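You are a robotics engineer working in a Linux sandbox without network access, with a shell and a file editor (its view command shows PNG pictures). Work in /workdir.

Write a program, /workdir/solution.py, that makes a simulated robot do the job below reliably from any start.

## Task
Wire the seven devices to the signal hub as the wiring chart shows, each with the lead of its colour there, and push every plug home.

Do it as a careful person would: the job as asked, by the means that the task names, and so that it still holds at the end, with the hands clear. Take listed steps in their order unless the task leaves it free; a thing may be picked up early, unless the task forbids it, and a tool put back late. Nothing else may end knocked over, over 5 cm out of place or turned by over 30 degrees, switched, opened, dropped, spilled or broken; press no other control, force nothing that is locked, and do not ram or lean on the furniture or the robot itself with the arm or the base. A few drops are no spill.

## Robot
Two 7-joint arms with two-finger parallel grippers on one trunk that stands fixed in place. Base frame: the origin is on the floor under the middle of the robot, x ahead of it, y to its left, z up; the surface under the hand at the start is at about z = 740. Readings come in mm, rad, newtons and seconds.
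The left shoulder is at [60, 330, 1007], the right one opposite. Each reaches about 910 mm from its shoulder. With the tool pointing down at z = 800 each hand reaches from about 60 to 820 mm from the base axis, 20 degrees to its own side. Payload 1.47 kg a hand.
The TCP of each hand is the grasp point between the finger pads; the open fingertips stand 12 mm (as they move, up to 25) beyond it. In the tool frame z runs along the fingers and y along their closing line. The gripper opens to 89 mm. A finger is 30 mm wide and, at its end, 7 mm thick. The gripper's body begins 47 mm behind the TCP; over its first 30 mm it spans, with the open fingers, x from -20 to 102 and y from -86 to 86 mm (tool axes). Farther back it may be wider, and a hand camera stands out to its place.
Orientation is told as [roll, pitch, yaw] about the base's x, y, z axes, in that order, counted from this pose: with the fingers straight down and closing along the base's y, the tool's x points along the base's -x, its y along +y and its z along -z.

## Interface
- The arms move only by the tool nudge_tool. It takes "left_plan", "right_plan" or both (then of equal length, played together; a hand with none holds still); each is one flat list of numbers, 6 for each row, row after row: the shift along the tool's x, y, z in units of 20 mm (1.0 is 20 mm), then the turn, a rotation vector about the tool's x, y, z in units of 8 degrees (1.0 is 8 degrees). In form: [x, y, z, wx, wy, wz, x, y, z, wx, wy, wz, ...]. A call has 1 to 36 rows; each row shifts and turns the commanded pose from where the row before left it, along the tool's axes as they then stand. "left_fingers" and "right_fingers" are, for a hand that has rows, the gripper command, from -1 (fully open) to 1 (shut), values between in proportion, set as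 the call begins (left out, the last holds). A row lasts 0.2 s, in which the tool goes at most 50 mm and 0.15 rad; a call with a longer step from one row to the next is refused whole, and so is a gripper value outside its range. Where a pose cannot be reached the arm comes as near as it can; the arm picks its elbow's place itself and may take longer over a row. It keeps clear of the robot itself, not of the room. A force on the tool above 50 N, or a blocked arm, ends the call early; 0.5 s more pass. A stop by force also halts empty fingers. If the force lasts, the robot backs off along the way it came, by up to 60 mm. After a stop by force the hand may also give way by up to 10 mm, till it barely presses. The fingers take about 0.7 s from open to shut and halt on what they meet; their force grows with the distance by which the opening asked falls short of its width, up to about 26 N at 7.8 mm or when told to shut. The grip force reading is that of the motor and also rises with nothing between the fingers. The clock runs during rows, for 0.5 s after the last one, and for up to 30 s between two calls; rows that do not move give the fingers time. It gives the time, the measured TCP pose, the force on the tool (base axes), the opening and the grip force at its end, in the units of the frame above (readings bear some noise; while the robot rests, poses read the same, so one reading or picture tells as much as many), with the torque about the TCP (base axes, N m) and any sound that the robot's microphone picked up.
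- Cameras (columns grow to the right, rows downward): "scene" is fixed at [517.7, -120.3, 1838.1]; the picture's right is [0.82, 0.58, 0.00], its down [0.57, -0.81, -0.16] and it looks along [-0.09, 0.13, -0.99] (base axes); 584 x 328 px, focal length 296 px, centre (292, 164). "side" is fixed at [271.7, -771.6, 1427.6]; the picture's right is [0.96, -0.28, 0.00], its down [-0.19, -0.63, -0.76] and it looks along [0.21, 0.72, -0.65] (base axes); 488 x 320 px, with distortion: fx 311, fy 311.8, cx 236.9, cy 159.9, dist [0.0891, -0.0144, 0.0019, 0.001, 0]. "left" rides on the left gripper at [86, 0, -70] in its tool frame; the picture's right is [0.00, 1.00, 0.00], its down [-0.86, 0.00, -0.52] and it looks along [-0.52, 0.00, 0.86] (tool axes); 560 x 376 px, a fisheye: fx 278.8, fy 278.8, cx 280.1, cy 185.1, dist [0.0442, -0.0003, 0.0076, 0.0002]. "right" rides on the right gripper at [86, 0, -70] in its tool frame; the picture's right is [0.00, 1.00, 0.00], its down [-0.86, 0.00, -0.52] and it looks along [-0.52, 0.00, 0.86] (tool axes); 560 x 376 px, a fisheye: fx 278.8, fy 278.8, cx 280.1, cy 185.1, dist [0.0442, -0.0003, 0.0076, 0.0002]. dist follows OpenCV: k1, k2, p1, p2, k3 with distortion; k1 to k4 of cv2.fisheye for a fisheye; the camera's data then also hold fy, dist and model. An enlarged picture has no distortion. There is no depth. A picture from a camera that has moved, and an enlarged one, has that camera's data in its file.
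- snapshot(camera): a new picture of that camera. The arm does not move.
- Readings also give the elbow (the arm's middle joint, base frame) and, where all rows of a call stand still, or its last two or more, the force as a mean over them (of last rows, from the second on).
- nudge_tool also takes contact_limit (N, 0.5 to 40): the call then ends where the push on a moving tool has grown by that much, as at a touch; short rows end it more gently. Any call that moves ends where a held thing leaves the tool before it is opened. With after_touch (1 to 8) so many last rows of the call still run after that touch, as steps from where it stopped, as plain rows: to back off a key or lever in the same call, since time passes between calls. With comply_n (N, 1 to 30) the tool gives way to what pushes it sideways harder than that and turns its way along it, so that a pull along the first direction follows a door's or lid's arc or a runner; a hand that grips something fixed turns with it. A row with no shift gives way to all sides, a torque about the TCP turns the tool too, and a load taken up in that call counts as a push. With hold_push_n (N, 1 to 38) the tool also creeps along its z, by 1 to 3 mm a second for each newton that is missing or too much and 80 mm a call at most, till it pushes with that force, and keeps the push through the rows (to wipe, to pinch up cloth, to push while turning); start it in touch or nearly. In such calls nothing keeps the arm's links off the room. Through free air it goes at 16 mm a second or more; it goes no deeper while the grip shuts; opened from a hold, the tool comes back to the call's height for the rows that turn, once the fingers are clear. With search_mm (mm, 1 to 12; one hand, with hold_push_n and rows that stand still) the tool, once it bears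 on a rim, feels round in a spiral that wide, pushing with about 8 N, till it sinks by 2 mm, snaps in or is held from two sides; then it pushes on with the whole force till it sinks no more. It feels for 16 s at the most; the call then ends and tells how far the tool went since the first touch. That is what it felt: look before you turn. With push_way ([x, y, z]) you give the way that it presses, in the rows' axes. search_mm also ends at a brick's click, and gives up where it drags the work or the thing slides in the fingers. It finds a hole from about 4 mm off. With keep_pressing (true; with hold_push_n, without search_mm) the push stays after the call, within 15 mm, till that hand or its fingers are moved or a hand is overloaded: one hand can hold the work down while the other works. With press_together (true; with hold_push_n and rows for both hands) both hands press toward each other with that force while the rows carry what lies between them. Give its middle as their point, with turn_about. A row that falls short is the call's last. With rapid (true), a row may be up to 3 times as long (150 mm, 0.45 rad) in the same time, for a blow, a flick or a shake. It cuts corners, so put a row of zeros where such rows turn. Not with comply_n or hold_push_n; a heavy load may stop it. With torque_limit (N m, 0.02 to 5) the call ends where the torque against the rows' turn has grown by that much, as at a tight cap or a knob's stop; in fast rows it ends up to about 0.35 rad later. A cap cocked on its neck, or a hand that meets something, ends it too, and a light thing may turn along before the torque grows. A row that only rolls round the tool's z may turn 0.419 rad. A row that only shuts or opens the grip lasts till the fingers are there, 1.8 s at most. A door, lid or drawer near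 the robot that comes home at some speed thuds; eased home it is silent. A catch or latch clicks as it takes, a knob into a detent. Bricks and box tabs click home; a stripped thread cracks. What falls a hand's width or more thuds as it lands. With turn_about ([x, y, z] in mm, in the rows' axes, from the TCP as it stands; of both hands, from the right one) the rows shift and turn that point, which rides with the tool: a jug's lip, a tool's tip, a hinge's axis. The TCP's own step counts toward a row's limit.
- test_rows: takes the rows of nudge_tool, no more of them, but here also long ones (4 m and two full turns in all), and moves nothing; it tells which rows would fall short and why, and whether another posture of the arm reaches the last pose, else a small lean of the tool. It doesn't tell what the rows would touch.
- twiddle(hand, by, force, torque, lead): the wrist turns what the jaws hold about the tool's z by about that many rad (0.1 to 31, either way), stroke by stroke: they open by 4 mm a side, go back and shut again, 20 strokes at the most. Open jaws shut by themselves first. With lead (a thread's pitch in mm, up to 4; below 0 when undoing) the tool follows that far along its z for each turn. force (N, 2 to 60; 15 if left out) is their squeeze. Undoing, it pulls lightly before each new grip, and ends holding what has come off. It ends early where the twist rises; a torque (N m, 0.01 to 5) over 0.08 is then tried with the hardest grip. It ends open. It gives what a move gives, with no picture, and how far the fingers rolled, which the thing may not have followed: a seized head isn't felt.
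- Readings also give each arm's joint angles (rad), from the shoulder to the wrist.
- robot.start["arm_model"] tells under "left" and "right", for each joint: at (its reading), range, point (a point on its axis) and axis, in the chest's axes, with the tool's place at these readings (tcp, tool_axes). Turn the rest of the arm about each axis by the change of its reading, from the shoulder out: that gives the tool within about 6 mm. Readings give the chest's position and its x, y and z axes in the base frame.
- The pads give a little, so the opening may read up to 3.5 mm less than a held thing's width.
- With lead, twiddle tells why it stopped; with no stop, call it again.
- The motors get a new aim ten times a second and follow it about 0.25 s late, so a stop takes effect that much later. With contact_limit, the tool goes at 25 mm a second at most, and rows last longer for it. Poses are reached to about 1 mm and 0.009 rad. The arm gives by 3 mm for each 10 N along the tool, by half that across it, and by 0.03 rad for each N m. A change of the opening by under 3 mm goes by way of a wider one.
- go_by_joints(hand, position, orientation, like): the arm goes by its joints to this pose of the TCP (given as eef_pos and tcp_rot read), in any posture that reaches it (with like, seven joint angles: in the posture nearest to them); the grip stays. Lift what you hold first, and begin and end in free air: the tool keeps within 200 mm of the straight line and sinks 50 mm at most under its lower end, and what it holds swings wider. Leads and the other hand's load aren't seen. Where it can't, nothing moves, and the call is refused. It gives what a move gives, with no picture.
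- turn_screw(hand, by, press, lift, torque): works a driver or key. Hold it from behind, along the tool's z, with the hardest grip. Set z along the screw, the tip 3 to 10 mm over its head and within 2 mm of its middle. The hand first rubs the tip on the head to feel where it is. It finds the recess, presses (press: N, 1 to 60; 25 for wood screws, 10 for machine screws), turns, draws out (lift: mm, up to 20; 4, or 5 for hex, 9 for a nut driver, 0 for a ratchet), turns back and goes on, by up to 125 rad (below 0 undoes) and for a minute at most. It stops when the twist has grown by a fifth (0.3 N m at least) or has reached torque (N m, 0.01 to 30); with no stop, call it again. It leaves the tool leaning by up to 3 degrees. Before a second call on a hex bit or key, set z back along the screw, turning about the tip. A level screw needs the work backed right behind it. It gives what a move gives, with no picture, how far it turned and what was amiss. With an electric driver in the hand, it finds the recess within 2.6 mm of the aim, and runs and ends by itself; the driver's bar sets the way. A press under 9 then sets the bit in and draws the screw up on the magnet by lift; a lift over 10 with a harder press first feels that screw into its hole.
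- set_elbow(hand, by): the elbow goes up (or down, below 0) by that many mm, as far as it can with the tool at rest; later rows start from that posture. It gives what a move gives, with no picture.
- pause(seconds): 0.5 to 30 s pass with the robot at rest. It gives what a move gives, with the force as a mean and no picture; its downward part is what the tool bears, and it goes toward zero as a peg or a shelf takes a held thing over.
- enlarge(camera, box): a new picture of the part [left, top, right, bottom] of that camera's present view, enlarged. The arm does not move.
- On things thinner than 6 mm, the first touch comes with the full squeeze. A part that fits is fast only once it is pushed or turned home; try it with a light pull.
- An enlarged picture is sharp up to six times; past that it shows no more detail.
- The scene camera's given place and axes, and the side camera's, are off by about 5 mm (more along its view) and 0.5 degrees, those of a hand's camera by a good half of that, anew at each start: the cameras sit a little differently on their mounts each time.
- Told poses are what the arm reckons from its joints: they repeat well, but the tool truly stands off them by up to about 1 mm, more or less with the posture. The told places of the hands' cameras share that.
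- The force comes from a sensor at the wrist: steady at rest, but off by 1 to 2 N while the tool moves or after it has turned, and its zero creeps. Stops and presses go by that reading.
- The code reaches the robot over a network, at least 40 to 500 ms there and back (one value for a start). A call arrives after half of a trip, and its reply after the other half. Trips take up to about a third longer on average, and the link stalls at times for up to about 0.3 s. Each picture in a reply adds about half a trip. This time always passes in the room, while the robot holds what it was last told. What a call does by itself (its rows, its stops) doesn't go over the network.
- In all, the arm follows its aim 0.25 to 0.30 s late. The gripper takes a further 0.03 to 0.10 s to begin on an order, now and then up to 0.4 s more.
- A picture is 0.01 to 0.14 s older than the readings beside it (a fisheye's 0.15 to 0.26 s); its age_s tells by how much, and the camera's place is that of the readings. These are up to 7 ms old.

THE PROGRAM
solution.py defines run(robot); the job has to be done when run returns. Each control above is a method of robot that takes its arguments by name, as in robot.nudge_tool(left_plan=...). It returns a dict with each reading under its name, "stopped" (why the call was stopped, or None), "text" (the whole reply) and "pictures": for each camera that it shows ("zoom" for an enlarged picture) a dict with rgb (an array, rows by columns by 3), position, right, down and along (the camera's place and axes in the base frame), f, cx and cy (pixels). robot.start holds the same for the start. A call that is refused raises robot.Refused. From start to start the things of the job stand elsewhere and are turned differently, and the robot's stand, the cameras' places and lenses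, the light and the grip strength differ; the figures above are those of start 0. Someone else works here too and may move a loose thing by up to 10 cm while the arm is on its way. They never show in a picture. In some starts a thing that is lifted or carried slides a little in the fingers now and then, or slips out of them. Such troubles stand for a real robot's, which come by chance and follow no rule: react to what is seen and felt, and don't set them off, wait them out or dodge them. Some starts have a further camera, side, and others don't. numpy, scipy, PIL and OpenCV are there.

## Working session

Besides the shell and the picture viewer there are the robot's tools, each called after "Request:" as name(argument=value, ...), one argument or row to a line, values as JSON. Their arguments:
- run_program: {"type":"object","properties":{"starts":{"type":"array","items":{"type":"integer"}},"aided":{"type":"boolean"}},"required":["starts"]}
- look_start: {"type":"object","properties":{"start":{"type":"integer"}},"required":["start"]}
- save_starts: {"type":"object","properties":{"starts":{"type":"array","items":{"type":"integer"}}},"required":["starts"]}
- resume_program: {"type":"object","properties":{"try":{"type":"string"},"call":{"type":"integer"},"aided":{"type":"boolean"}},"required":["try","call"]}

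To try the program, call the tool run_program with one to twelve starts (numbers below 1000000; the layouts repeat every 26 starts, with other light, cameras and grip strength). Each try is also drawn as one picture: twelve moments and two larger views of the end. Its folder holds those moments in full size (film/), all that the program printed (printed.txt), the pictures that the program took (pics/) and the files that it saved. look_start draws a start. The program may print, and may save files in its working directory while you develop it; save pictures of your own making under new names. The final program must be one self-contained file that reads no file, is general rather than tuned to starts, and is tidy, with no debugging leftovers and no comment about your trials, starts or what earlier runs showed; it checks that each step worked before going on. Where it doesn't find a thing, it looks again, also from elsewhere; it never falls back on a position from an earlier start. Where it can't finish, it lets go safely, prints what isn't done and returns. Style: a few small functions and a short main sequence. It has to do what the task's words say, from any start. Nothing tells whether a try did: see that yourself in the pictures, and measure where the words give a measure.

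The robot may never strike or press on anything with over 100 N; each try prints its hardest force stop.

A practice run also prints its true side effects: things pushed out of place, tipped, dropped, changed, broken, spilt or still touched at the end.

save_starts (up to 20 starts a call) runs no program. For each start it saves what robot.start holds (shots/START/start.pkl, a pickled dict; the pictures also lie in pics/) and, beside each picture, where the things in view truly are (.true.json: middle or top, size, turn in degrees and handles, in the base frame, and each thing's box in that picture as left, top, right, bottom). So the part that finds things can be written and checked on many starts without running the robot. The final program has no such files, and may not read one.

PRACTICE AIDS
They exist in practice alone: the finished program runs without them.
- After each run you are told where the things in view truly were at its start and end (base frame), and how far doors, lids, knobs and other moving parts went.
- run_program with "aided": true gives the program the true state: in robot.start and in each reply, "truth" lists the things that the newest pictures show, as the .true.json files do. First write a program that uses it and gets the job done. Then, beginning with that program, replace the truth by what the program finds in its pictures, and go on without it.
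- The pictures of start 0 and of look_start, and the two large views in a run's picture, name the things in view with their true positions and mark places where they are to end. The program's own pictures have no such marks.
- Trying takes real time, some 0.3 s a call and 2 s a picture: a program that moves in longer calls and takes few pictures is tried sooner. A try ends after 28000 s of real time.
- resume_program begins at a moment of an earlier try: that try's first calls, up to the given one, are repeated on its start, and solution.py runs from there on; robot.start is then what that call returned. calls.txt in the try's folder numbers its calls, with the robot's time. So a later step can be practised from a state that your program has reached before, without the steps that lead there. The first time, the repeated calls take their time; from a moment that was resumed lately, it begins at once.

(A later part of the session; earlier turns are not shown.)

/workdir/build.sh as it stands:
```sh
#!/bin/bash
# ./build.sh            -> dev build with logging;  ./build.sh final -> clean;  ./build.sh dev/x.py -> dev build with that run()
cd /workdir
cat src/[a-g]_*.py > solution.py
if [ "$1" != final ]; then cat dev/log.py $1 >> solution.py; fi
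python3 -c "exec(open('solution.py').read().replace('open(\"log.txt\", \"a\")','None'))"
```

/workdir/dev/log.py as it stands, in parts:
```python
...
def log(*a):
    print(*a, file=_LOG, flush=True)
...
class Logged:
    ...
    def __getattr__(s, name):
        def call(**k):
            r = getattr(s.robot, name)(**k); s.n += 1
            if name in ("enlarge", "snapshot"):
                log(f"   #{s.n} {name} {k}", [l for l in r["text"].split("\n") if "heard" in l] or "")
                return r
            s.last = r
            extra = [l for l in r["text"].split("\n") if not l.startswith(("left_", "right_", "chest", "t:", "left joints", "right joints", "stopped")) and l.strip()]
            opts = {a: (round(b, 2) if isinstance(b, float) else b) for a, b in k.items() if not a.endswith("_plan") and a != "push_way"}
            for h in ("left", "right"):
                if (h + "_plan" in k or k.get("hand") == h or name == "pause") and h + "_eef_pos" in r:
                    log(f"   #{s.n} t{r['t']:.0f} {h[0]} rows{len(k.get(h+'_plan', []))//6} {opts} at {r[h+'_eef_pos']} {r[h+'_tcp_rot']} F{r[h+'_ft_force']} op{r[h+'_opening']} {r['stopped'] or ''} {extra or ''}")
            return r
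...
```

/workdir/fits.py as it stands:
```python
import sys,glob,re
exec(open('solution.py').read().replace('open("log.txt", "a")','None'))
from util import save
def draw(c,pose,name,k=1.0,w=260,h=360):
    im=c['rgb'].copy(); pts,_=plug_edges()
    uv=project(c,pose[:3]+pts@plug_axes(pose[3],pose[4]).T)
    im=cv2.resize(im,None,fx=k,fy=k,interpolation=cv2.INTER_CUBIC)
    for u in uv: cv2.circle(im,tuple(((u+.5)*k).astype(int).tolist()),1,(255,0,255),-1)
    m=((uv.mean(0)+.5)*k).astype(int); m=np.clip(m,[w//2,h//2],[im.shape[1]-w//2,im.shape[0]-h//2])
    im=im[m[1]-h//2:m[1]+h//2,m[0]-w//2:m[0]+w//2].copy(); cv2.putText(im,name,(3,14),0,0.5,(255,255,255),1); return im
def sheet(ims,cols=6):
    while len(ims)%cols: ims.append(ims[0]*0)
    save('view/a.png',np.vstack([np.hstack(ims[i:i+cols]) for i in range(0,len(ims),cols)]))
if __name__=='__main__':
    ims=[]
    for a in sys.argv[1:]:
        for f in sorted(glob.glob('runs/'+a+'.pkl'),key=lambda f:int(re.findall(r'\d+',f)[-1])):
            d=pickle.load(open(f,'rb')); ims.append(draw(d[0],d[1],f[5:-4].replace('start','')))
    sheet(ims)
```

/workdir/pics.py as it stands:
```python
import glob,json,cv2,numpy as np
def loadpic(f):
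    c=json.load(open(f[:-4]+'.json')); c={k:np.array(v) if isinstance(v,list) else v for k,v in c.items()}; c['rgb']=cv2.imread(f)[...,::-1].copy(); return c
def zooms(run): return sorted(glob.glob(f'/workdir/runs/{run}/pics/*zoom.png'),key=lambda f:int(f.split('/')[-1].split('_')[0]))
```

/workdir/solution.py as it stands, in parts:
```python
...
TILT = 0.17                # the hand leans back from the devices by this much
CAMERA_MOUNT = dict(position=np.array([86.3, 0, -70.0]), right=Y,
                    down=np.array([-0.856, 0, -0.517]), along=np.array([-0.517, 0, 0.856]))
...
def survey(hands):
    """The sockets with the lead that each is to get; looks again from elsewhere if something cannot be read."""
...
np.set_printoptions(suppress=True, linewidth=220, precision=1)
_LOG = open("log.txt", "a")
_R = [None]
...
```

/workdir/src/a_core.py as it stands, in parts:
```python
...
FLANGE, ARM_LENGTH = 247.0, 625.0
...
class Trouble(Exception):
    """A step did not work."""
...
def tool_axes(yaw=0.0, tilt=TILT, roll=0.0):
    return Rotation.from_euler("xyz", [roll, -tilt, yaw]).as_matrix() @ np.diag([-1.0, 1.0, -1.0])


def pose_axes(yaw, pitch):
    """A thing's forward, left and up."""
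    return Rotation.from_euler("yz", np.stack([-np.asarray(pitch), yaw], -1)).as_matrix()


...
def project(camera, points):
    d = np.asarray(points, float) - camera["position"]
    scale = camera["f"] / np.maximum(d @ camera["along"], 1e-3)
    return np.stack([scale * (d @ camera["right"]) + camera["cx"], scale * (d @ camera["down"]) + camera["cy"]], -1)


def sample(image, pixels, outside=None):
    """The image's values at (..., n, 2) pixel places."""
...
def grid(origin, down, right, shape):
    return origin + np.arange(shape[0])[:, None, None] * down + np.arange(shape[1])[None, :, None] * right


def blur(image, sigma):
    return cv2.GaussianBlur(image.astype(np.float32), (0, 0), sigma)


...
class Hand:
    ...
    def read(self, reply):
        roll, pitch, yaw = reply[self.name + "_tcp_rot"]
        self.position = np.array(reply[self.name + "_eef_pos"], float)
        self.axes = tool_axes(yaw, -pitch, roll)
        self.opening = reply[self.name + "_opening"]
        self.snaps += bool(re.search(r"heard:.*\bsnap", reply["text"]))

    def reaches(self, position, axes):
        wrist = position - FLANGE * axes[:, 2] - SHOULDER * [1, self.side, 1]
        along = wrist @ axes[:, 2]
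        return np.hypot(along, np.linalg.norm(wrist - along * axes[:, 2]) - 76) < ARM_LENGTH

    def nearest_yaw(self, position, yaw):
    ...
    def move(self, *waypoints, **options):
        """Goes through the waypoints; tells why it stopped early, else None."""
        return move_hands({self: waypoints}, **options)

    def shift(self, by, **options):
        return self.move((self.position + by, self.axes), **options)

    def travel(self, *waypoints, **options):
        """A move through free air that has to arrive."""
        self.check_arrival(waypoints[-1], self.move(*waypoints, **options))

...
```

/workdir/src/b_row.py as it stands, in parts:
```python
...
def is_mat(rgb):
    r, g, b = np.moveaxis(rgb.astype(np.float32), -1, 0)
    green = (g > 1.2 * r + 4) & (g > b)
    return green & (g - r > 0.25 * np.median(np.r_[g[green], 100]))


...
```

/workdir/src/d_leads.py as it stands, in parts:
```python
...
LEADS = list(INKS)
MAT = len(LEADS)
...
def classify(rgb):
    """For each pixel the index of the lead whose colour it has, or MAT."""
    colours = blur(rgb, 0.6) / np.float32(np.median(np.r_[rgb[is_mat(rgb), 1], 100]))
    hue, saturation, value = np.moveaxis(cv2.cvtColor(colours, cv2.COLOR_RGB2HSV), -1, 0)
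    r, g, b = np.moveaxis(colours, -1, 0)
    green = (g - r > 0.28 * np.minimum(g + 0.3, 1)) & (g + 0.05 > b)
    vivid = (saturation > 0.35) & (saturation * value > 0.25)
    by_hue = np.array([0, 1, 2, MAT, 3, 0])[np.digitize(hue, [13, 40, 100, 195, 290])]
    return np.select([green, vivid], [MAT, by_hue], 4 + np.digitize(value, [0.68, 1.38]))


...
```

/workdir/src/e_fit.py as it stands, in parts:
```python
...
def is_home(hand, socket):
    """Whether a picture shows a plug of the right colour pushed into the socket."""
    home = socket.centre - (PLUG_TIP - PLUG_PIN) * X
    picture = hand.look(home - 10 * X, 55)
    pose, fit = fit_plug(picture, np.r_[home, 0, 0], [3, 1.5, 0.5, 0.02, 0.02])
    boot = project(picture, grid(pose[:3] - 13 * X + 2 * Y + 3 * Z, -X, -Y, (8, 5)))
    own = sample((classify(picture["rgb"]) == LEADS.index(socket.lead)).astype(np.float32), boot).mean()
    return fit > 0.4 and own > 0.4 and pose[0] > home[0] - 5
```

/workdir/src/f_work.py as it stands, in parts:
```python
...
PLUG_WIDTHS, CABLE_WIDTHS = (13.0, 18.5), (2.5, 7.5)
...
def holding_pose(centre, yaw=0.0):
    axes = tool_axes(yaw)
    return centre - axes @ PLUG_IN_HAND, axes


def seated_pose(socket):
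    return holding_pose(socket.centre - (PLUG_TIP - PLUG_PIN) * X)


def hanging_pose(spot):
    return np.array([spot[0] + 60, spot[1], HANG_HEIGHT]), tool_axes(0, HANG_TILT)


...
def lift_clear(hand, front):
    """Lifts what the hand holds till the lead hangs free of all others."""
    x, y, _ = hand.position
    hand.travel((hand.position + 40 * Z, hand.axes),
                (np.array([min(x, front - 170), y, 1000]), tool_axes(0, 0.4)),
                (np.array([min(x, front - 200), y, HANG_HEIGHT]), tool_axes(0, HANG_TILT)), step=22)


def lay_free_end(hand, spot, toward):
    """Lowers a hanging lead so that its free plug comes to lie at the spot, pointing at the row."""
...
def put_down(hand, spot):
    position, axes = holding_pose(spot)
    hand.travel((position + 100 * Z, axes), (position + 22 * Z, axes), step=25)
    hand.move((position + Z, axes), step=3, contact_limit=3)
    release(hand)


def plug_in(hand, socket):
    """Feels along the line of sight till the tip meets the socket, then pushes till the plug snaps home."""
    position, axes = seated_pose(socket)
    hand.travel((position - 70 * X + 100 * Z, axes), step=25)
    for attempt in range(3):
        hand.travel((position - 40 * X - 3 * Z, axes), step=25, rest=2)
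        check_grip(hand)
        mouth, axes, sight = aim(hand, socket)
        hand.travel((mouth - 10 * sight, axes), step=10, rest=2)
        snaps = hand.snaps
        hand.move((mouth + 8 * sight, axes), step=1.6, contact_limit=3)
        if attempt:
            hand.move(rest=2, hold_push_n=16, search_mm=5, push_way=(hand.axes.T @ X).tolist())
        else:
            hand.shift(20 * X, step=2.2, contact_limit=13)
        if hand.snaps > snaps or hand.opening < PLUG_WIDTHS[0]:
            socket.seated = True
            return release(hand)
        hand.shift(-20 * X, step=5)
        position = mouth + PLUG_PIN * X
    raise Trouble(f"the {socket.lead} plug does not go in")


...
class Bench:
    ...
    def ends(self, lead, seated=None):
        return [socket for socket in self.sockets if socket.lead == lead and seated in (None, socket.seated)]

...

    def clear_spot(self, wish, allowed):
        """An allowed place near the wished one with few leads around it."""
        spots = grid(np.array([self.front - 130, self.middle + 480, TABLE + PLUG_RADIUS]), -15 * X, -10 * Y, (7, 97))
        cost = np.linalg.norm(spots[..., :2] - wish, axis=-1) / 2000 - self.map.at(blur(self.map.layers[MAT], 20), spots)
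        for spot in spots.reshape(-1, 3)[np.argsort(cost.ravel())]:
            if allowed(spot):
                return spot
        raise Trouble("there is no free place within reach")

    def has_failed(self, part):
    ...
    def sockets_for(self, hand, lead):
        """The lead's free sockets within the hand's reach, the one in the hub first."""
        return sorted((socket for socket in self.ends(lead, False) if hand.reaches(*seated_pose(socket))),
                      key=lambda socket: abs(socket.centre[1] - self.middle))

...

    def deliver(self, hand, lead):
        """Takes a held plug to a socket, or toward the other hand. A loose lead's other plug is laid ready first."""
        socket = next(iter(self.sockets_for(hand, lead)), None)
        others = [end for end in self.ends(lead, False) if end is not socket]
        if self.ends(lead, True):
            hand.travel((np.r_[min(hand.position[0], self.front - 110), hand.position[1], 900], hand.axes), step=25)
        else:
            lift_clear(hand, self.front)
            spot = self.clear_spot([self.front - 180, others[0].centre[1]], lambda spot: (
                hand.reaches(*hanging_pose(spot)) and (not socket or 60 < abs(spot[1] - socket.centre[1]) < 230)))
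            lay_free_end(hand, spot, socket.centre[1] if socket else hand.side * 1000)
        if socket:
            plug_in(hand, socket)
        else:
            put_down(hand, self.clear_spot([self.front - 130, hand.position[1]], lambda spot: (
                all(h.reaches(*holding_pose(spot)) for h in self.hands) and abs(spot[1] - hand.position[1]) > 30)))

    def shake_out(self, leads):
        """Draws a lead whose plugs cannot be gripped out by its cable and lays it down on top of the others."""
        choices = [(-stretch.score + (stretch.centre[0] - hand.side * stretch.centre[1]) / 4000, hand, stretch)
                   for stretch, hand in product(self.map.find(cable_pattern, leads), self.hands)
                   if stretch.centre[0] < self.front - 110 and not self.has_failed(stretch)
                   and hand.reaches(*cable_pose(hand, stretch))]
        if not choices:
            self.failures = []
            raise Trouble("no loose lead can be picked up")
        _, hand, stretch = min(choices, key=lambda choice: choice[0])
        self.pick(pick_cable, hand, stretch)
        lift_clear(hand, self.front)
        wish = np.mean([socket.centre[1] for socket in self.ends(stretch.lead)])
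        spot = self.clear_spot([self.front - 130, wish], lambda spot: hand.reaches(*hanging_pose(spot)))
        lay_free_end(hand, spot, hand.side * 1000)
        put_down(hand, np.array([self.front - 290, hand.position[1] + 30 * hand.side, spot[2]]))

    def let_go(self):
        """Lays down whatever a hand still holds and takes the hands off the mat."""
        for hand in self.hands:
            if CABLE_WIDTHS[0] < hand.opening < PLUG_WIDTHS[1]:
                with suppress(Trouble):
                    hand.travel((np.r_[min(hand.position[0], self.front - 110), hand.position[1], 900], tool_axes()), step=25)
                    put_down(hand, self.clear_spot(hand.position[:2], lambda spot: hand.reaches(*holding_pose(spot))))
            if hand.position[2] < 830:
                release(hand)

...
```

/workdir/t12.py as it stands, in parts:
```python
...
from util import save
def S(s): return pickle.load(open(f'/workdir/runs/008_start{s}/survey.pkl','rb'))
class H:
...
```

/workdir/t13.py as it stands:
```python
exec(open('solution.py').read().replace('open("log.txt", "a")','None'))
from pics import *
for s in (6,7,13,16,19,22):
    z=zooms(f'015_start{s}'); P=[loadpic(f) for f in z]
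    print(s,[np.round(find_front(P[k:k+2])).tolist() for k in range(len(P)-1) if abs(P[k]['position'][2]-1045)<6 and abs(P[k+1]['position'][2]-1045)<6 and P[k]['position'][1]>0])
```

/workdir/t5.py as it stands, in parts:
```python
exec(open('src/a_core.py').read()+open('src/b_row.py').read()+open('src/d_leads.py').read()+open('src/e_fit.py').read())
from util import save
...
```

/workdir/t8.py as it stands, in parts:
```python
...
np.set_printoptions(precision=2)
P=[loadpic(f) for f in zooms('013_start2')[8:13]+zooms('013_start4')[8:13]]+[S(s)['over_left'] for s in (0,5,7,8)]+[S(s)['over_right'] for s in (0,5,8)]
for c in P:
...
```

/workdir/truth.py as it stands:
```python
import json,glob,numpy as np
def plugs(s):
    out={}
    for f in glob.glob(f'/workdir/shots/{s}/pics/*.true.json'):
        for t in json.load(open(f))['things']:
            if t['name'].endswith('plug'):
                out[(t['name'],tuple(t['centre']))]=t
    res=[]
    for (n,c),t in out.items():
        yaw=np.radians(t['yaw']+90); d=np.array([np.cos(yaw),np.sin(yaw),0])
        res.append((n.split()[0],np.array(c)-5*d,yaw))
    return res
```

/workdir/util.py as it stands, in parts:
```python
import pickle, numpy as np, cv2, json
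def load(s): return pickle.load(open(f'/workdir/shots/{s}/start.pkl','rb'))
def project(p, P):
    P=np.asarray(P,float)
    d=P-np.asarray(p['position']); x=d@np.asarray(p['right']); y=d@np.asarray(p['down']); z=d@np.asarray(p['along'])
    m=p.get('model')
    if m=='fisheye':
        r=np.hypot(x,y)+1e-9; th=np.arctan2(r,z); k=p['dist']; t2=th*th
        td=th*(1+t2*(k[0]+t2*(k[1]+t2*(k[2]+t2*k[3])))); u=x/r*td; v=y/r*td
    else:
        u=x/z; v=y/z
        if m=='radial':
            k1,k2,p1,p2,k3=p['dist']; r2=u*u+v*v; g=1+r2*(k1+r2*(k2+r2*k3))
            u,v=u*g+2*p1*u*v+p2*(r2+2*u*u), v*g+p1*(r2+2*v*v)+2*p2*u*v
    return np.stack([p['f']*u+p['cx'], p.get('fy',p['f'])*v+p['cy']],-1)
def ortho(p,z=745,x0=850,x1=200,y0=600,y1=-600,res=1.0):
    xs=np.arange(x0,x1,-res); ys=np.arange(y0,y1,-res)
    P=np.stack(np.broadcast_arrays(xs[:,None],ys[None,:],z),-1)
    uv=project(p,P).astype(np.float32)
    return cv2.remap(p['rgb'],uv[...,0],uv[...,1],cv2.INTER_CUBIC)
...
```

View /workdir/view/a.png

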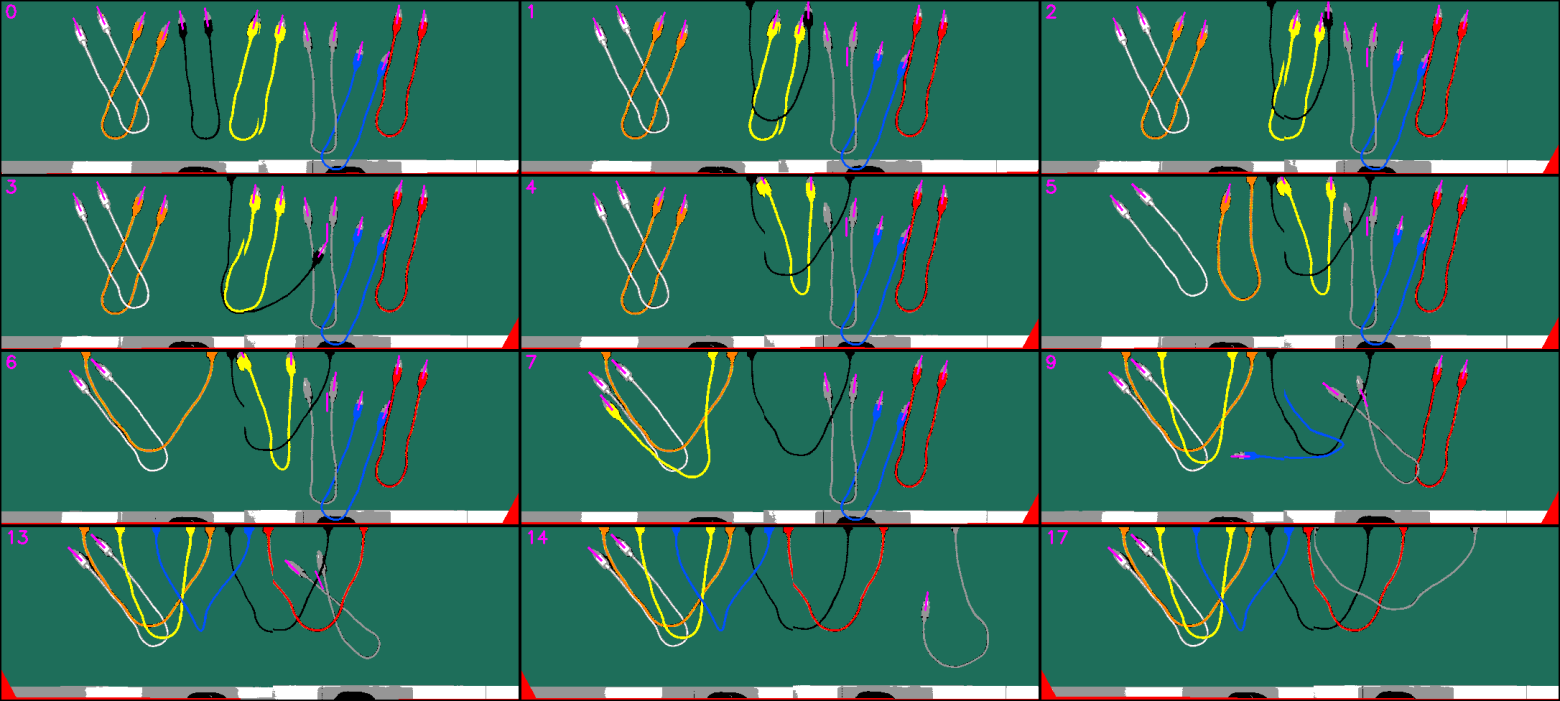

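```bash
cd /workdir && cat > pushes.py <<'E'
import sys,re,glob,numpy as np
for a in sys.argv[1:]:
  for f in sorted(glob.glob(f'runs/{a}/log.txt')):
    L=open(f).read().split('\n'); print(f)
    def P(l): return np.array(eval(re.search(r'at (\[.*?\])',l).group(1)))
    def R(l): return np.array(eval(re.search(r'at \[.*?\] (\[.*?\])',l).group(1)))
    for i,l in enumerate(L):
        if l.startswith('aim') and i+3<len(L) and 'contact_limit' in L[i+2]:
            a0,b,c=L[i+1:i+4]
            print(l[4:],a0.split()[2],P(a0),'feel',(P(b)-P(a0)).round(1),'S' if 'stopped' in b else '-','push',(P(c)-P(b)).round(1),'search' if 'search' in c else '','SNAP' if 'snap' in b+c else 'MISS',re.search(r'op[\d.]+',c).group(0))
E
python3 pushes.py '017_*'; grep -m1 -A0 "contact_limit': 3" runs/017_start16/log.txt
```

```text
runs/017_start16/log.txt
[ 3.1 -0.8 -2.8] [0.3 1.1] 0.86 l [535.9  92.8 802.7] feel [10.   0.1 -6.7] S push [9.8 0.  0.1]  SNAP op14.8
[ 2.6 -0.7 -2.4] [0.3 1.3] 0.74 l [ 536.  -126.6  801.1] feel [ 9.9 -0.7 -5.7] S push [9.6 0.2 0.6]  SNAP op14.8
[ 2.1 -0.9 -2.7] [0.3 1.4] 0.85 l [536.8 130.3 801.4] feel [ 8.4  0.7 -5. ] S push [10.1  0.1  0.1]  SNAP op14.8
[ 1.2 -1.  -4.8] [ 0.3 10.1] 0.78 l [542.5 377.2 806.1] feel [ 5.9 -0.5 -4.9] S push [ 7.9  0.1 -0.1]  SNAP op15.2
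[ 1.8  0.4 -2.9] [-0.2 -0. ] 0.87 r [535.7 168.6 801.1] feel [ 9.2  0.1 -4.4] S push [7.6 0.3 0.1]  MISS op14.8
[ 1.6  0.4 -3.1] [-0.1  0.3] 0.86 r [536.4 168.8 801.1] feel [ 8.3 -0.2 -4.8] S push [10.8  1.1  2.1] search SNAP op14.8
[ 2.  -0.8 -3.6] [-0.2  1.1] 0.85 l [535.9 306.7 803.4] feel [11.2  0.5 -6.3] S push [ 7.5 -0.4 -0.1]  MISS op14.8
[ 1.7 -0.8 -3.2] [-0.4  0.1] 0.85 l [536.9 307.2 803.1] feel [ 9.7  0.2 -6.2] S push [10.3  0.4  1.3] search SNAP op14.8
[ 3.   0.2 -2.1] [-0.3  1.1] 0.89 r [535.5  54.6 801.5] feel [ 9.6  0.6 -6. ] S push [7.4 0.  0.1]  MISS op14.8
[ 3.1  0.2 -2.1] [-0.5 -0.4] 0.89 r [535.   55.5 801.2] feel [10.  -0.4 -6. ] S push [9.9 0.4 1. ] search SNAP op14.8
[-0.4 -0.7  3.7] [-0.1 -0.2] 0.71 l [538.4 236.5 795. ] feel [ 5.1  0.7 -2.9] S push [ 9.5 -0.2  0.4]  SNAP op17.6
[ 3.6  0.3 -3.3] [-0.1  5.1] 0.84 r [536.5 -21.3 803.9] feel [10.2  0.1 -6.8] S push [6.2 0.  0.4]  MISS op14.8
[ 1.5  0.2 -2.4] [-0.1 -0.5] 0.84 r [538.3 -21.6 801.7] feel [ 7.1  0.3 -4.9] S push [10.3  0.8  1.5] search SNAP op14.8
[ 3.6  0.3 -2.4] [-0.3  2.4] 0.83 r [ 535.  -337.2  802.7] feel [ 9.4  0.  -6.2] S push [ 9.5  0.  -0.1]  SNAP op14.8
[ 2.9  0.2 -2.8] [-0.4 -0.1] 0.88 r [535.5  17.8 801.2] feel [ 9.7 -0.6 -5.2] S push [9.3 0.  0.4]  SNAP op14.8
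[ 2.5  0.3 -3.1] [-0.7  0.3] 0.83 r [ 534.5 -196.7  802.2] feel [ 9.9 -0.4 -5.3] S push [9.7 0.1 0.2]  SNAP op15.2
[ 2.3 -1.  -2.3] [0.1 0.8] 0.8 l [535.9 -59.5 802.1] feel [10.2  0.3 -6.1] S push [ 7.6  0.  -0.3]  SNAP op14.8
[-0.3  0.6  1.5] [-0.4  8. ] 0.71 r [ 541.3 -266.7  798.4] feel [ 7.5 -0.3 -5.3] S push [ 9.5  0.1 -1.3]  SNAP op15.2
[ 1.4 -0.4  0.5] [ 0.6 -0.9] 0.71 l [536.1 -22.4 798.1] feel [ 8.7  0.9 -4.9] S push [7.6 0.  0.2]  MISS op17.6
[ 1.1 -0.3  0.4] [0.4 0.5] 0.7 l [535.7 -21.6 798.9] feel [ 9.4  0.1 -5.3] S push [10.4  0.1  1.2] search SNAP op17.6
[ 2.2 -0.9 -3.2] [0.3 1. ] 0.81 l [535.5 -21.  801.8] feel [12.  -0.4 -5.1] S push [ 7.9  0.1 -0.2]  SNAP op14.8
runs/017_start2/log.txt
[ 2.4  1.  -2.8] [-0.1  1. ] 0.87 l [687.3 142.1 802.3] feel [ 8.1  1.1 -5.6] S push [ 9.8 -0.4  0.2]  SNAP op14.8
[ 1.3  1.3 -1.2] [-0.2  1.1] 0.89 l [687.4 143.  800.8] feel [ 9.7  0.1 -5.9] S push [ 9.3 -0.2  0.2]  SNAP op14.8
[-6.   0.3  2.6] [-0.2 -9.7] 0.65 r [691.  -76.7 795.5] feel [ 3.5  0.3 -2.6] S push [ 0.3 -0.4 -3.2]  MISS op17.7
[-6.3  0.3  1.3] [-0.3 -0.3] 0.67 r [690.  -77.3 795.8] feel [ 4.4  0.2 -1.9] S push [11.  -0.2 -1.3] search SNAP op17.7
[ 2.4  1.  -2.2] [-0.3  0.9] 0.86 l [686.5 181.8 801.7] feel [ 9.7 -0.5 -5.8] S push [ 8.8 -0.1  0. ]  SNAP op14.8
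[ 2.1  1.1 -2.6] [-0.4  0.6] 0.84 l [686.8 426.9 802. ] feel [ 8.4  0.4 -5. ] S push [ 9.8 -0.1  0.3]  SNAP op14.8
[ 3.6  1.  -2.4] [-0.2  0.8] 0.85 l [685.4 219.4 801.8] feel [10.8 -0.3 -5.8] S push [ 6.2 -0.1  0.4]  MISS op14.8
[ 3.4  0.8 -2. ] [-0.4  0.1] 0.86 l [686.4 219.2 801.3] feel [ 8.2  0.2 -5.4] S push [10.2 -0.2  1.7] search SNAP op14.8
[ 2.8  1.  -3.2] [-0.1  1.4] 0.85 l [685.6 356.6 802.9] feel [10.   0.4 -5.8] S push [9.2 0.  0.3]  SNAP op14.8
[ 2.1  1.1 -3.3] [-0.2  0.7] 0.84 l [687.3 104.7 802.6] feel [10.2  0.2 -5.3] S push [ 6.4  0.1 -0.2]  SNAP op14.8
[ 2.2  1.1 -2.9] [ 0.4 -0. ] 0.86 l [687.3 285.7 801.8] feel [ 5.  -1.1 -3.4] - push [12.7  1.4 -1.1]  SNAP op15.1
[ 2.5  0.2 -2.6] [-0.2  1.2] 0.88 r [ 686.2 -146.9  802.9] feel [11.6 -0.4 -6.4] S push [9.4 0.3 0.1]  SNAP op14.8
[ 1.9  1.  -2.6] [-0.1 -0.1] 0.87 l [686.6  66.9 801.8] feel [ 8.9  0.1 -5.5] S push [ 9.4 -0.1  0.1]  SNAP op14.8
[ 2.4  0.5 -2.1] [-0.1  1.7] 0.86 r [ 686.8 -287.1  803.7] feel [12.7 -0.2 -7.6] S push [7.7 0.1 0.4]  SNAP op14.8
[-3.2  0.8  2.6] [-0.2 -2.1] 0.73 l [690.3  29.1 795.8] feel [ 6.4  0.  -2.4] S push [ 7.9 -0.1  0.6]  SNAP op17.7
[ 0.4  0.9 -1.9] [0.1 0.7] 0.79 l [687.8  -8.4 800.9] feel [ 9.5 -0.2 -4.4] S push [ 7.9 -0.4  0.2]  SNAP op14.8
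[ 2.3  0.7 -1.9] [-0.5  1. ] 0.67 r [ 686.6 -216.2  802.2] feel [10.5 -0.7 -5.9] S push [ 8.2 -0.1 -0.1]  SNAP op15.1
   #33 t52 l rows12 {'contact_limit': 3} at [545.9, 92.9, 796.0] [0.002, -0.15, 0.002] F[-0.1, 0.0, 0.4] op14.8 stopped in row 10 (left hand): the force on the tool changed by as much as was asked; the commanded pose now lies on the row's line, as far along as the tool got 
```

```bash
cd /workdir && cat > homes.py <<'E'
import sys,glob,re
exec(open('fits.py').read().split("if __name__")[0])
pal=np.array([(255,0,0),(255,130,0),(255,255,0),(0,80,255),(0,0,0),(150,150,150),(255,255,255),(30,110,90)],np.uint8)
ims=[];cl=[]
for a in sys.argv[1:]:
    for f in sorted(glob.glob('runs/'+a+'.pkl'),key=lambda f:int(re.findall(r'\d+',f)[-1])):
        d=pickle.load(open(f,'rb')); ims.append(draw(d[0],d[1],f[-11:-4],w=170,h=260))
        cl.append(draw({**d[0],'rgb':pal[classify(d[0]['rgb'])]},d[1],'',w=170,h=260))
ims=ims[:18];cl=cl[:18]
sheet(sum([ims[i:i+9]+[ims[0]*0]*(9-len(ims[i:i+9]))+cl[i:i+9] for i in range(0,len(ims),9)],[]),9)
E
python3 homes.py '017_start16/home32[5-7]' '017_start16/home36[6-8]'  '017_start16/home40*' '017_start16/home41*'
```

```text
Traceback (most recent call last):
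  File "/workdir/homes.py", line 7, in <module>
    d=pickle.load(open(f,'rb')); ims.append(draw(d[0],d[1],f[-11:-4],w=170,h=260))
                                            ~~~~^^^^^^^^^^^^^^^^^^^^^^^^^^^^^^^^^
  File "<string>", line 5, in draw
ValueError: too many values to unpack (expected 2)
```

View /workdir/view/a.png

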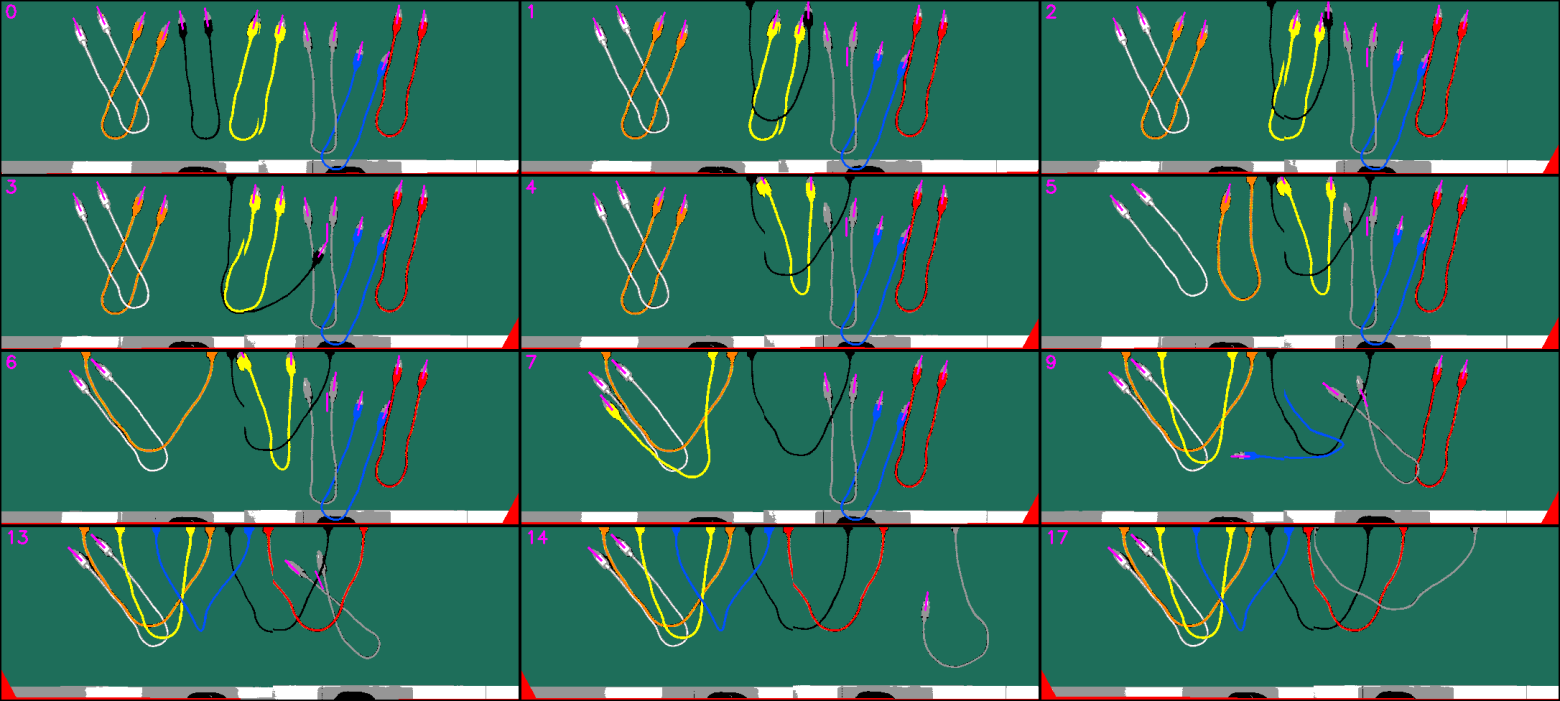

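```bash
cd /workdir && sed -i 's/pts,_=plug_edges()/pts=np.array(plug_edges())[:,:3]/; s/plug_axes/pose_axes/' fits.py && python3 homes.py '017_start16/home32[5-7]' '017_start16/home36[6-8]'  '017_start16/home40*' '017_start16/home41*'
```

```text
(no output)
```

View /workdir/view/a.png

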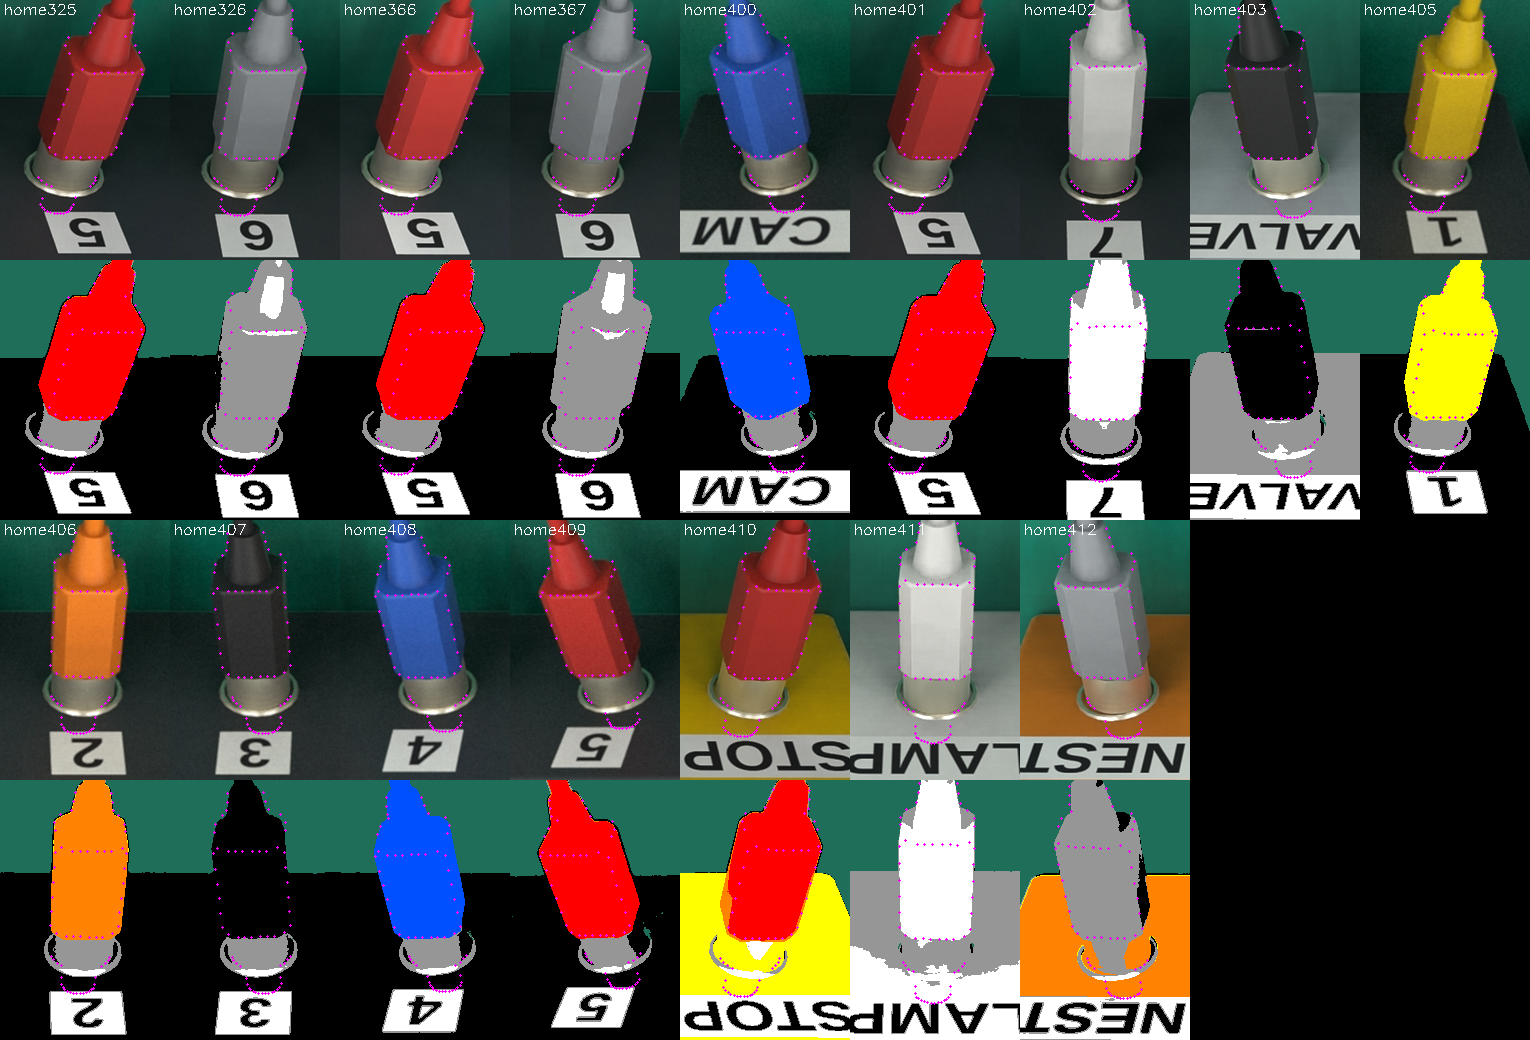

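```bash
cd /workdir && cat > margins.py <<'E'
import sys,glob,re
exec(open('fits.py').read().split("if __name__")[0])
res={}
for a in sys.argv[1:]:
  for d in sorted(glob.glob('runs/'+a)):
    L=open(d+'/log.txt').read().split('\n'); n=0; lead=None
    for i,l in enumerate(L):
        m=re.match(r' +#(\d+)',l)
        if m: n=int(m.group(1))
        if l.startswith('PICK_PLUG'): lead=l.split()[2]
        kind=l.split(' ')[0]
        if kind in('hover','home'):
            if kind=='home': lead=L[i+1].split()[1]
            p,pose,_=pickle.load(open(f'{d}/{kind}{n}.pkl','rb')); rgb=p['rgb']
            A=pose_axes(*pose[3:]); pts=grid(pose[:3]+A@[8,3,7.5],-A[:,0],-A[:,1],(16,7))
            c=np.median(sample(rgb,project(p,pts)),(0,1)); g=rgb[is_mat(rgb),1]
            h,s,v=cv2.cvtColor(np.float32(c/np.median(g))[None,None],cv2.COLOR_RGB2HSV)[0,0]
            res.setdefault((lead,kind),[]).append((h,s,v,c.max()/np.percentile(g,85)))
for k in sorted(res):
    r=np.array(res[k]); r[r[:,0]>300,0]-=360
    print(k,len(r),'hue %.0f..%.0f'%(r[:,0].min(),r[:,0].max()),'sat %.2f..%.2f'%(r[:,1].min(),r[:,1].max()),'val %.2f..%.2f'%(r[:,2].min(),r[:,2].max()),'val85 %.2f..%.2f'%(r[:,3].min(),r[:,3].max()))
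E
python3 margins.py '017_*'
```

```text
('black', 'home') 4 hue 0..40 sat 0.00..0.13 val 0.42..0.46 val85 0.38..0.42
('black', 'hover') 5 hue 0..60 sat 0.02..0.05 val 0.40..0.47 val85 0.37..0.40
('blue', 'home') 6 hue 220..221 sat 0.67..0.70 val 1.34..1.44 val85 1.24..1.29
('blue', 'hover') 5 hue 219..221 sat 0.58..0.71 val 1.29..1.56 val85 1.11..1.43
('grey', 'home') 5 hue 30..203 sat 0.01..0.06 val 1.08..1.24 val85 0.99..1.13
('grey', 'hover') 8 hue 30..203 sat 0.01..0.05 val 1.09..1.33 val85 0.99..1.19
('orange', 'home') 6 hue 25..27 sat 0.69..0.82 val 1.63..1.90 val85 1.46..1.75
('orange', 'hover') 4 hue 26..29 sat 0.74..0.83 val 1.70..1.90 val85 1.55..1.72
('red', 'home') 8 hue 2..4 sat 0.71..0.75 val 1.48..1.60 val85 1.34..1.48
('red', 'hover') 4 hue 3..4 sat 0.66..0.76 val 1.46..1.56 val85 1.31..1.41
('white', 'home') 4 hue 36..72 sat 0.03..0.06 val 1.77..2.02 val85 1.61..1.77
('white', 'hover') 4 hue 40..72 sat 0.02..0.05 val 1.60..1.95 val85 1.38..1.80
('yellow', 'home') 6 hue 48..49 sat 0.79..0.85 val 1.73..1.79 val85 1.58..1.65
('yellow', 'hover') 4 hue 48..52 sat 0.62..0.84 val 1.64..2.00 val85 1.39..1.72
```

```bash
cd /workdir && cat > t14.py <<'E'
exec(open('solution.py').read().replace('open("log.txt", "a")','None'))
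from truth import plugs
from pics import *
def S(s): return pickle.load(open(f'/workdir/runs/008_start{s}/survey.pkl','rb'))
sets=[(s,[S(s)[k] for k in ('over_left','over_right')]) for s in range(12)]
for s in (7,13,22): sets.append((s,[loadpic(f) for f in zooms(f'015_start{s}')[-4:]]))
for s,P in sets:
    r={}
    for n,c,yaw in plugs(s):
        if n not in('grey','white','black'): continue
        for p in P:
            A=pose_axes(yaw,0.); uv=project(p,grid(c+A@[5,2,7.5],-A[:,0],-A[:,1],(10,5)))
            if uv.min()<5 or uv.max()>554 or np.linalg.norm(p['position'][:2]-c[:2])>330: continue
            col=np.median(sample(p['rgb'],uv),(0,1)); m=np.median(p['rgb'][is_mat(p['rgb']),1])
            r.setdefault(n,[]).append(f'{col.max()/m:.2f}' + (f'({col.max():.0f})' if n=='white' else ''))
    print(s,{k:' '.join(v) for k,v in r.items()})
E
python3 t14.py
```

```text
0 {'white': '1.89(223) 1.89(223)', 'black': '0.39 0.37', 'grey': '1.14 1.14'}
1 {'white': '1.75(210) 1.75(210)', 'black': '0.39', 'grey': '1.18 1.16'}
2 {'white': '1.52(220) 1.58(228)', 'black': '0.37 0.41', 'grey': '1.10 1.08'}
3 {'white': '1.78(217) 1.82(222)', 'black': '0.70', 'grey': '1.16 1.20'}
4 {'white': '1.48(255) 1.48(255)', 'black': '0.37 0.39', 'grey': '1.02 1.00'}
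5 {'white': '1.72(255) 1.72(255)', 'black': '0.43 0.43', 'grey': '1.15 1.13'}
6 {'white': '1.77(218) 1.77(218)', 'black': '0.41 0.41', 'grey': '1.10 1.07'}
7 {'white': '1.59(255) 1.59(255)', 'black': '0.38 0.37', 'grey': '1.12 1.05'}
8 {'white': '1.51(254) 1.52(255)', 'black': '0.43 0.56 0.52', 'grey': '1.14 1.14'}
9 {'white': '1.63(250) 1.63(249)', 'black': '0.41 0.52', 'grey': '1.12 1.13'}
10 {'white': '1.78(238) 1.78(239)', 'black': '0.41 0.42', 'grey': '1.27 1.24'}
11 {'white': '1.68(238) 1.72(242)', 'black': '0.35 0.33', 'grey': '1.17 1.23 1.19'}
7 {'white': '1.57(255) 1.57(255)', 'black': '0.39 0.38', 'grey': '1.13 1.10'}
13 {'white': '1.55(231) 1.60(238)', 'black': '0.41 0.43', 'grey': '1.07 1.03'}
22 {'white': '1.70(255) 1.69(254)', 'black': '0.43 0.47', 'grey': '1.00 1.17 1.02 1.19'}
```

```bash
cd /workdir && python3 - <<'E'
def sub(f,a,b):
    s=open(f).read(); assert a in s,(f,a); open(f,'w').write(s.replace(a,b))
sub('src/d_leads.py','''    colours = blur(rgb, 0.6) / np.float32(np.median(np.r_[rgb[is_mat(rgb), 1], 100]))
''','''    mat_brightness = float(np.median(np.r_[rgb[is_mat(rgb), 1], 100]))
    colours = blur(rgb, 0.6) / mat_brightness
''')
sub('src/d_leads.py','[0.68, 1.38]','[0.74, np.clip(225 / mat_brightness, 1, 1.42)]')
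sub('src/e_fit.py','''    boot = project(picture, grid(pose[:3] - 13 * X + 2 * Y + 3 * Z, -X, -Y, (8, 5)))
    own = sample((classify(picture["rgb"]) == LEADS.index(socket.lead)).astype(np.float32), boot).mean()
    return fit > 0.4 and own > 0.4 and pose[0] > home[0] - 5
''','''    labels = classify(picture["rgb"])
    body, boot = (project(picture, grid(pose[:3] + corner, -X, -Y, (8, 5))) for corner in ([4, 2, 7.5], [-13, 2, 3]))
    own, bare = (sample((labels == label).astype(np.float32), pixels).mean()
                 for label, pixels in ((LEADS.index(socket.lead), body), (MAT, boot)))
    return fit > 0.35 and own > 0.4 and bare < 0.4 and pose[0] > home[0] - 4
''')
sub('src/a_core.py','def reaches(self, position, axes):','def reaches(self, position, axes, margin=0):')
sub('src/a_core.py','< ARM_LENGTH\n','< ARM_LENGTH - margin\n')
sub('src/f_work.py','''    for attempt in range(3):
''','''    for _ in range(2):
''')
sub('src/f_work.py','''        if attempt:
            hand.move(rest=2, hold_push_n=16, search_mm=5, push_way=(hand.axes.T @ X).tolist())
        else:
            hand.shift(20 * X, step=2.2, contact_limit=13)
''','''        hand.shift(22 * X, step=2.2, contact_limit=19)
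        if hand.snaps == snaps and hand.opening > PLUG_WIDTHS[0]:
            hand.move(rest=2, hold_push_n=17, search_mm=5, push_way=(hand.axes.T @ X).tolist())
''')
sub('src/f_work.py','''    def clear_spot(self, wish, allowed):
        """An allowed place near the wished one with few leads around it."""''','''    def clear_spot(self, wish, needed, wanted=None):
        """A place near the wished one with few leads around it that is as needed and, if it can be, as wanted."""''')
sub('src/f_work.py','''        for spot in spots.reshape(-1, 3)[np.argsort(cost.ravel())]:
            if allowed(spot):
                return spot
        raise Trouble("there is no free place within reach")
''','''        spots = list(filter(needed, spots.reshape(-1, 3)[np.argsort(cost.ravel())]))
        if not spots:
            raise Trouble("there is no free place within reach")
        return next(filter(wanted or needed, spots), spots[0])
''')
s=open('src/f_work.py').read()
i=s.index("    def deliver("); j=s.index("    def shake_out")
s=s[:i]+'''    def deliver(self, hand, lead):
        """Takes a held plug to a socket, or toward the other hand. A loose lead's other plug is laid ready first."""
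        socket = next(iter(self.sockets_for(hand, lead)), None)
        later = next((end for end in self.ends(lead, False) if end is not socket), socket)
        takers = [taker for taker in self.hands if taker.reaches(*seated_pose(later))]

        def handy(spot):
            return any(taker.reaches(*holding_pose(spot), margin=35) for taker in takers)

        if self.ends(lead, True):
            self.lift_a_little(hand)
        else:
            lift_clear(hand, self.front)
            spot = self.clear_spot([self.front - 180, later.centre[1]], lambda spot: (
                hand.reaches(*hanging_pose(spot)) and (not socket or 80 < abs(spot[1] - socket.centre[1]) < 230)), handy)
            lay_free_end(hand, spot, socket.centre[1] if socket else hand.side * 1000)
        if socket:
            plug_in(hand, socket)
        else:
            self.put_aside(hand, lead, handy)

    def lift_a_little(self, hand):
        hand.travel((hand.position + 40 * Z, hand.axes),
                    (np.r_[min(hand.position[0], self.front - 110), hand.position[1], 900], tool_axes()), step=25)

    def put_aside(self, hand, lead=None, wanted=None):
        tethers = [socket.centre[1] for socket in self.ends(lead, True)]
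        put_down(hand, self.clear_spot(hand.position[:2], lambda spot: (
            hand.reaches(*holding_pose(spot)) and 30 < abs(spot[1] - hand.position[1]) < 200
            and all(abs(spot[1] - y) < 280 for y in tethers)), wanted))

'''+s[j:]
open('src/f_work.py','w').write(s)
sub('src/f_work.py','''                    hand.travel((np.r_[min(hand.position[0], self.front - 110), hand.position[1], 900], tool_axes()), step=25)
                    put_down(hand, self.clear_spot(hand.position[:2], lambda spot: hand.reaches(*holding_pose(spot))))
''','''                    self.lift_a_little(hand)
                    self.put_aside(hand)
''')
sub('dev/log.py',"op{r[h+'_opening']} ","op{r[h+'_opening']} J{np.round(r[h+'_joint angles'],2).tolist()} ")
E
./build.sh; grep -n "def let_go" -A12 solution.py
```

```text
840:    def let_go(self):
841-        """Lays down whatever a hand still holds and takes the hands off the mat."""
842-        for hand in self.hands:
843-            if CABLE_WIDTHS[0] < hand.opening < PLUG_WIDTHS[1]:
844-                with suppress(Trouble):
845-                    self.lift_a_little(hand)
846-                    self.put_aside(hand)
847-            if hand.position[2] < 830:
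848-                release(hand)
849-
850-    def find_faulty(self):
851-        """Looks at every socket; returns one whose plug is not home, if there is any."""
852-        for places in ((290, -95), (95, -290)):
```

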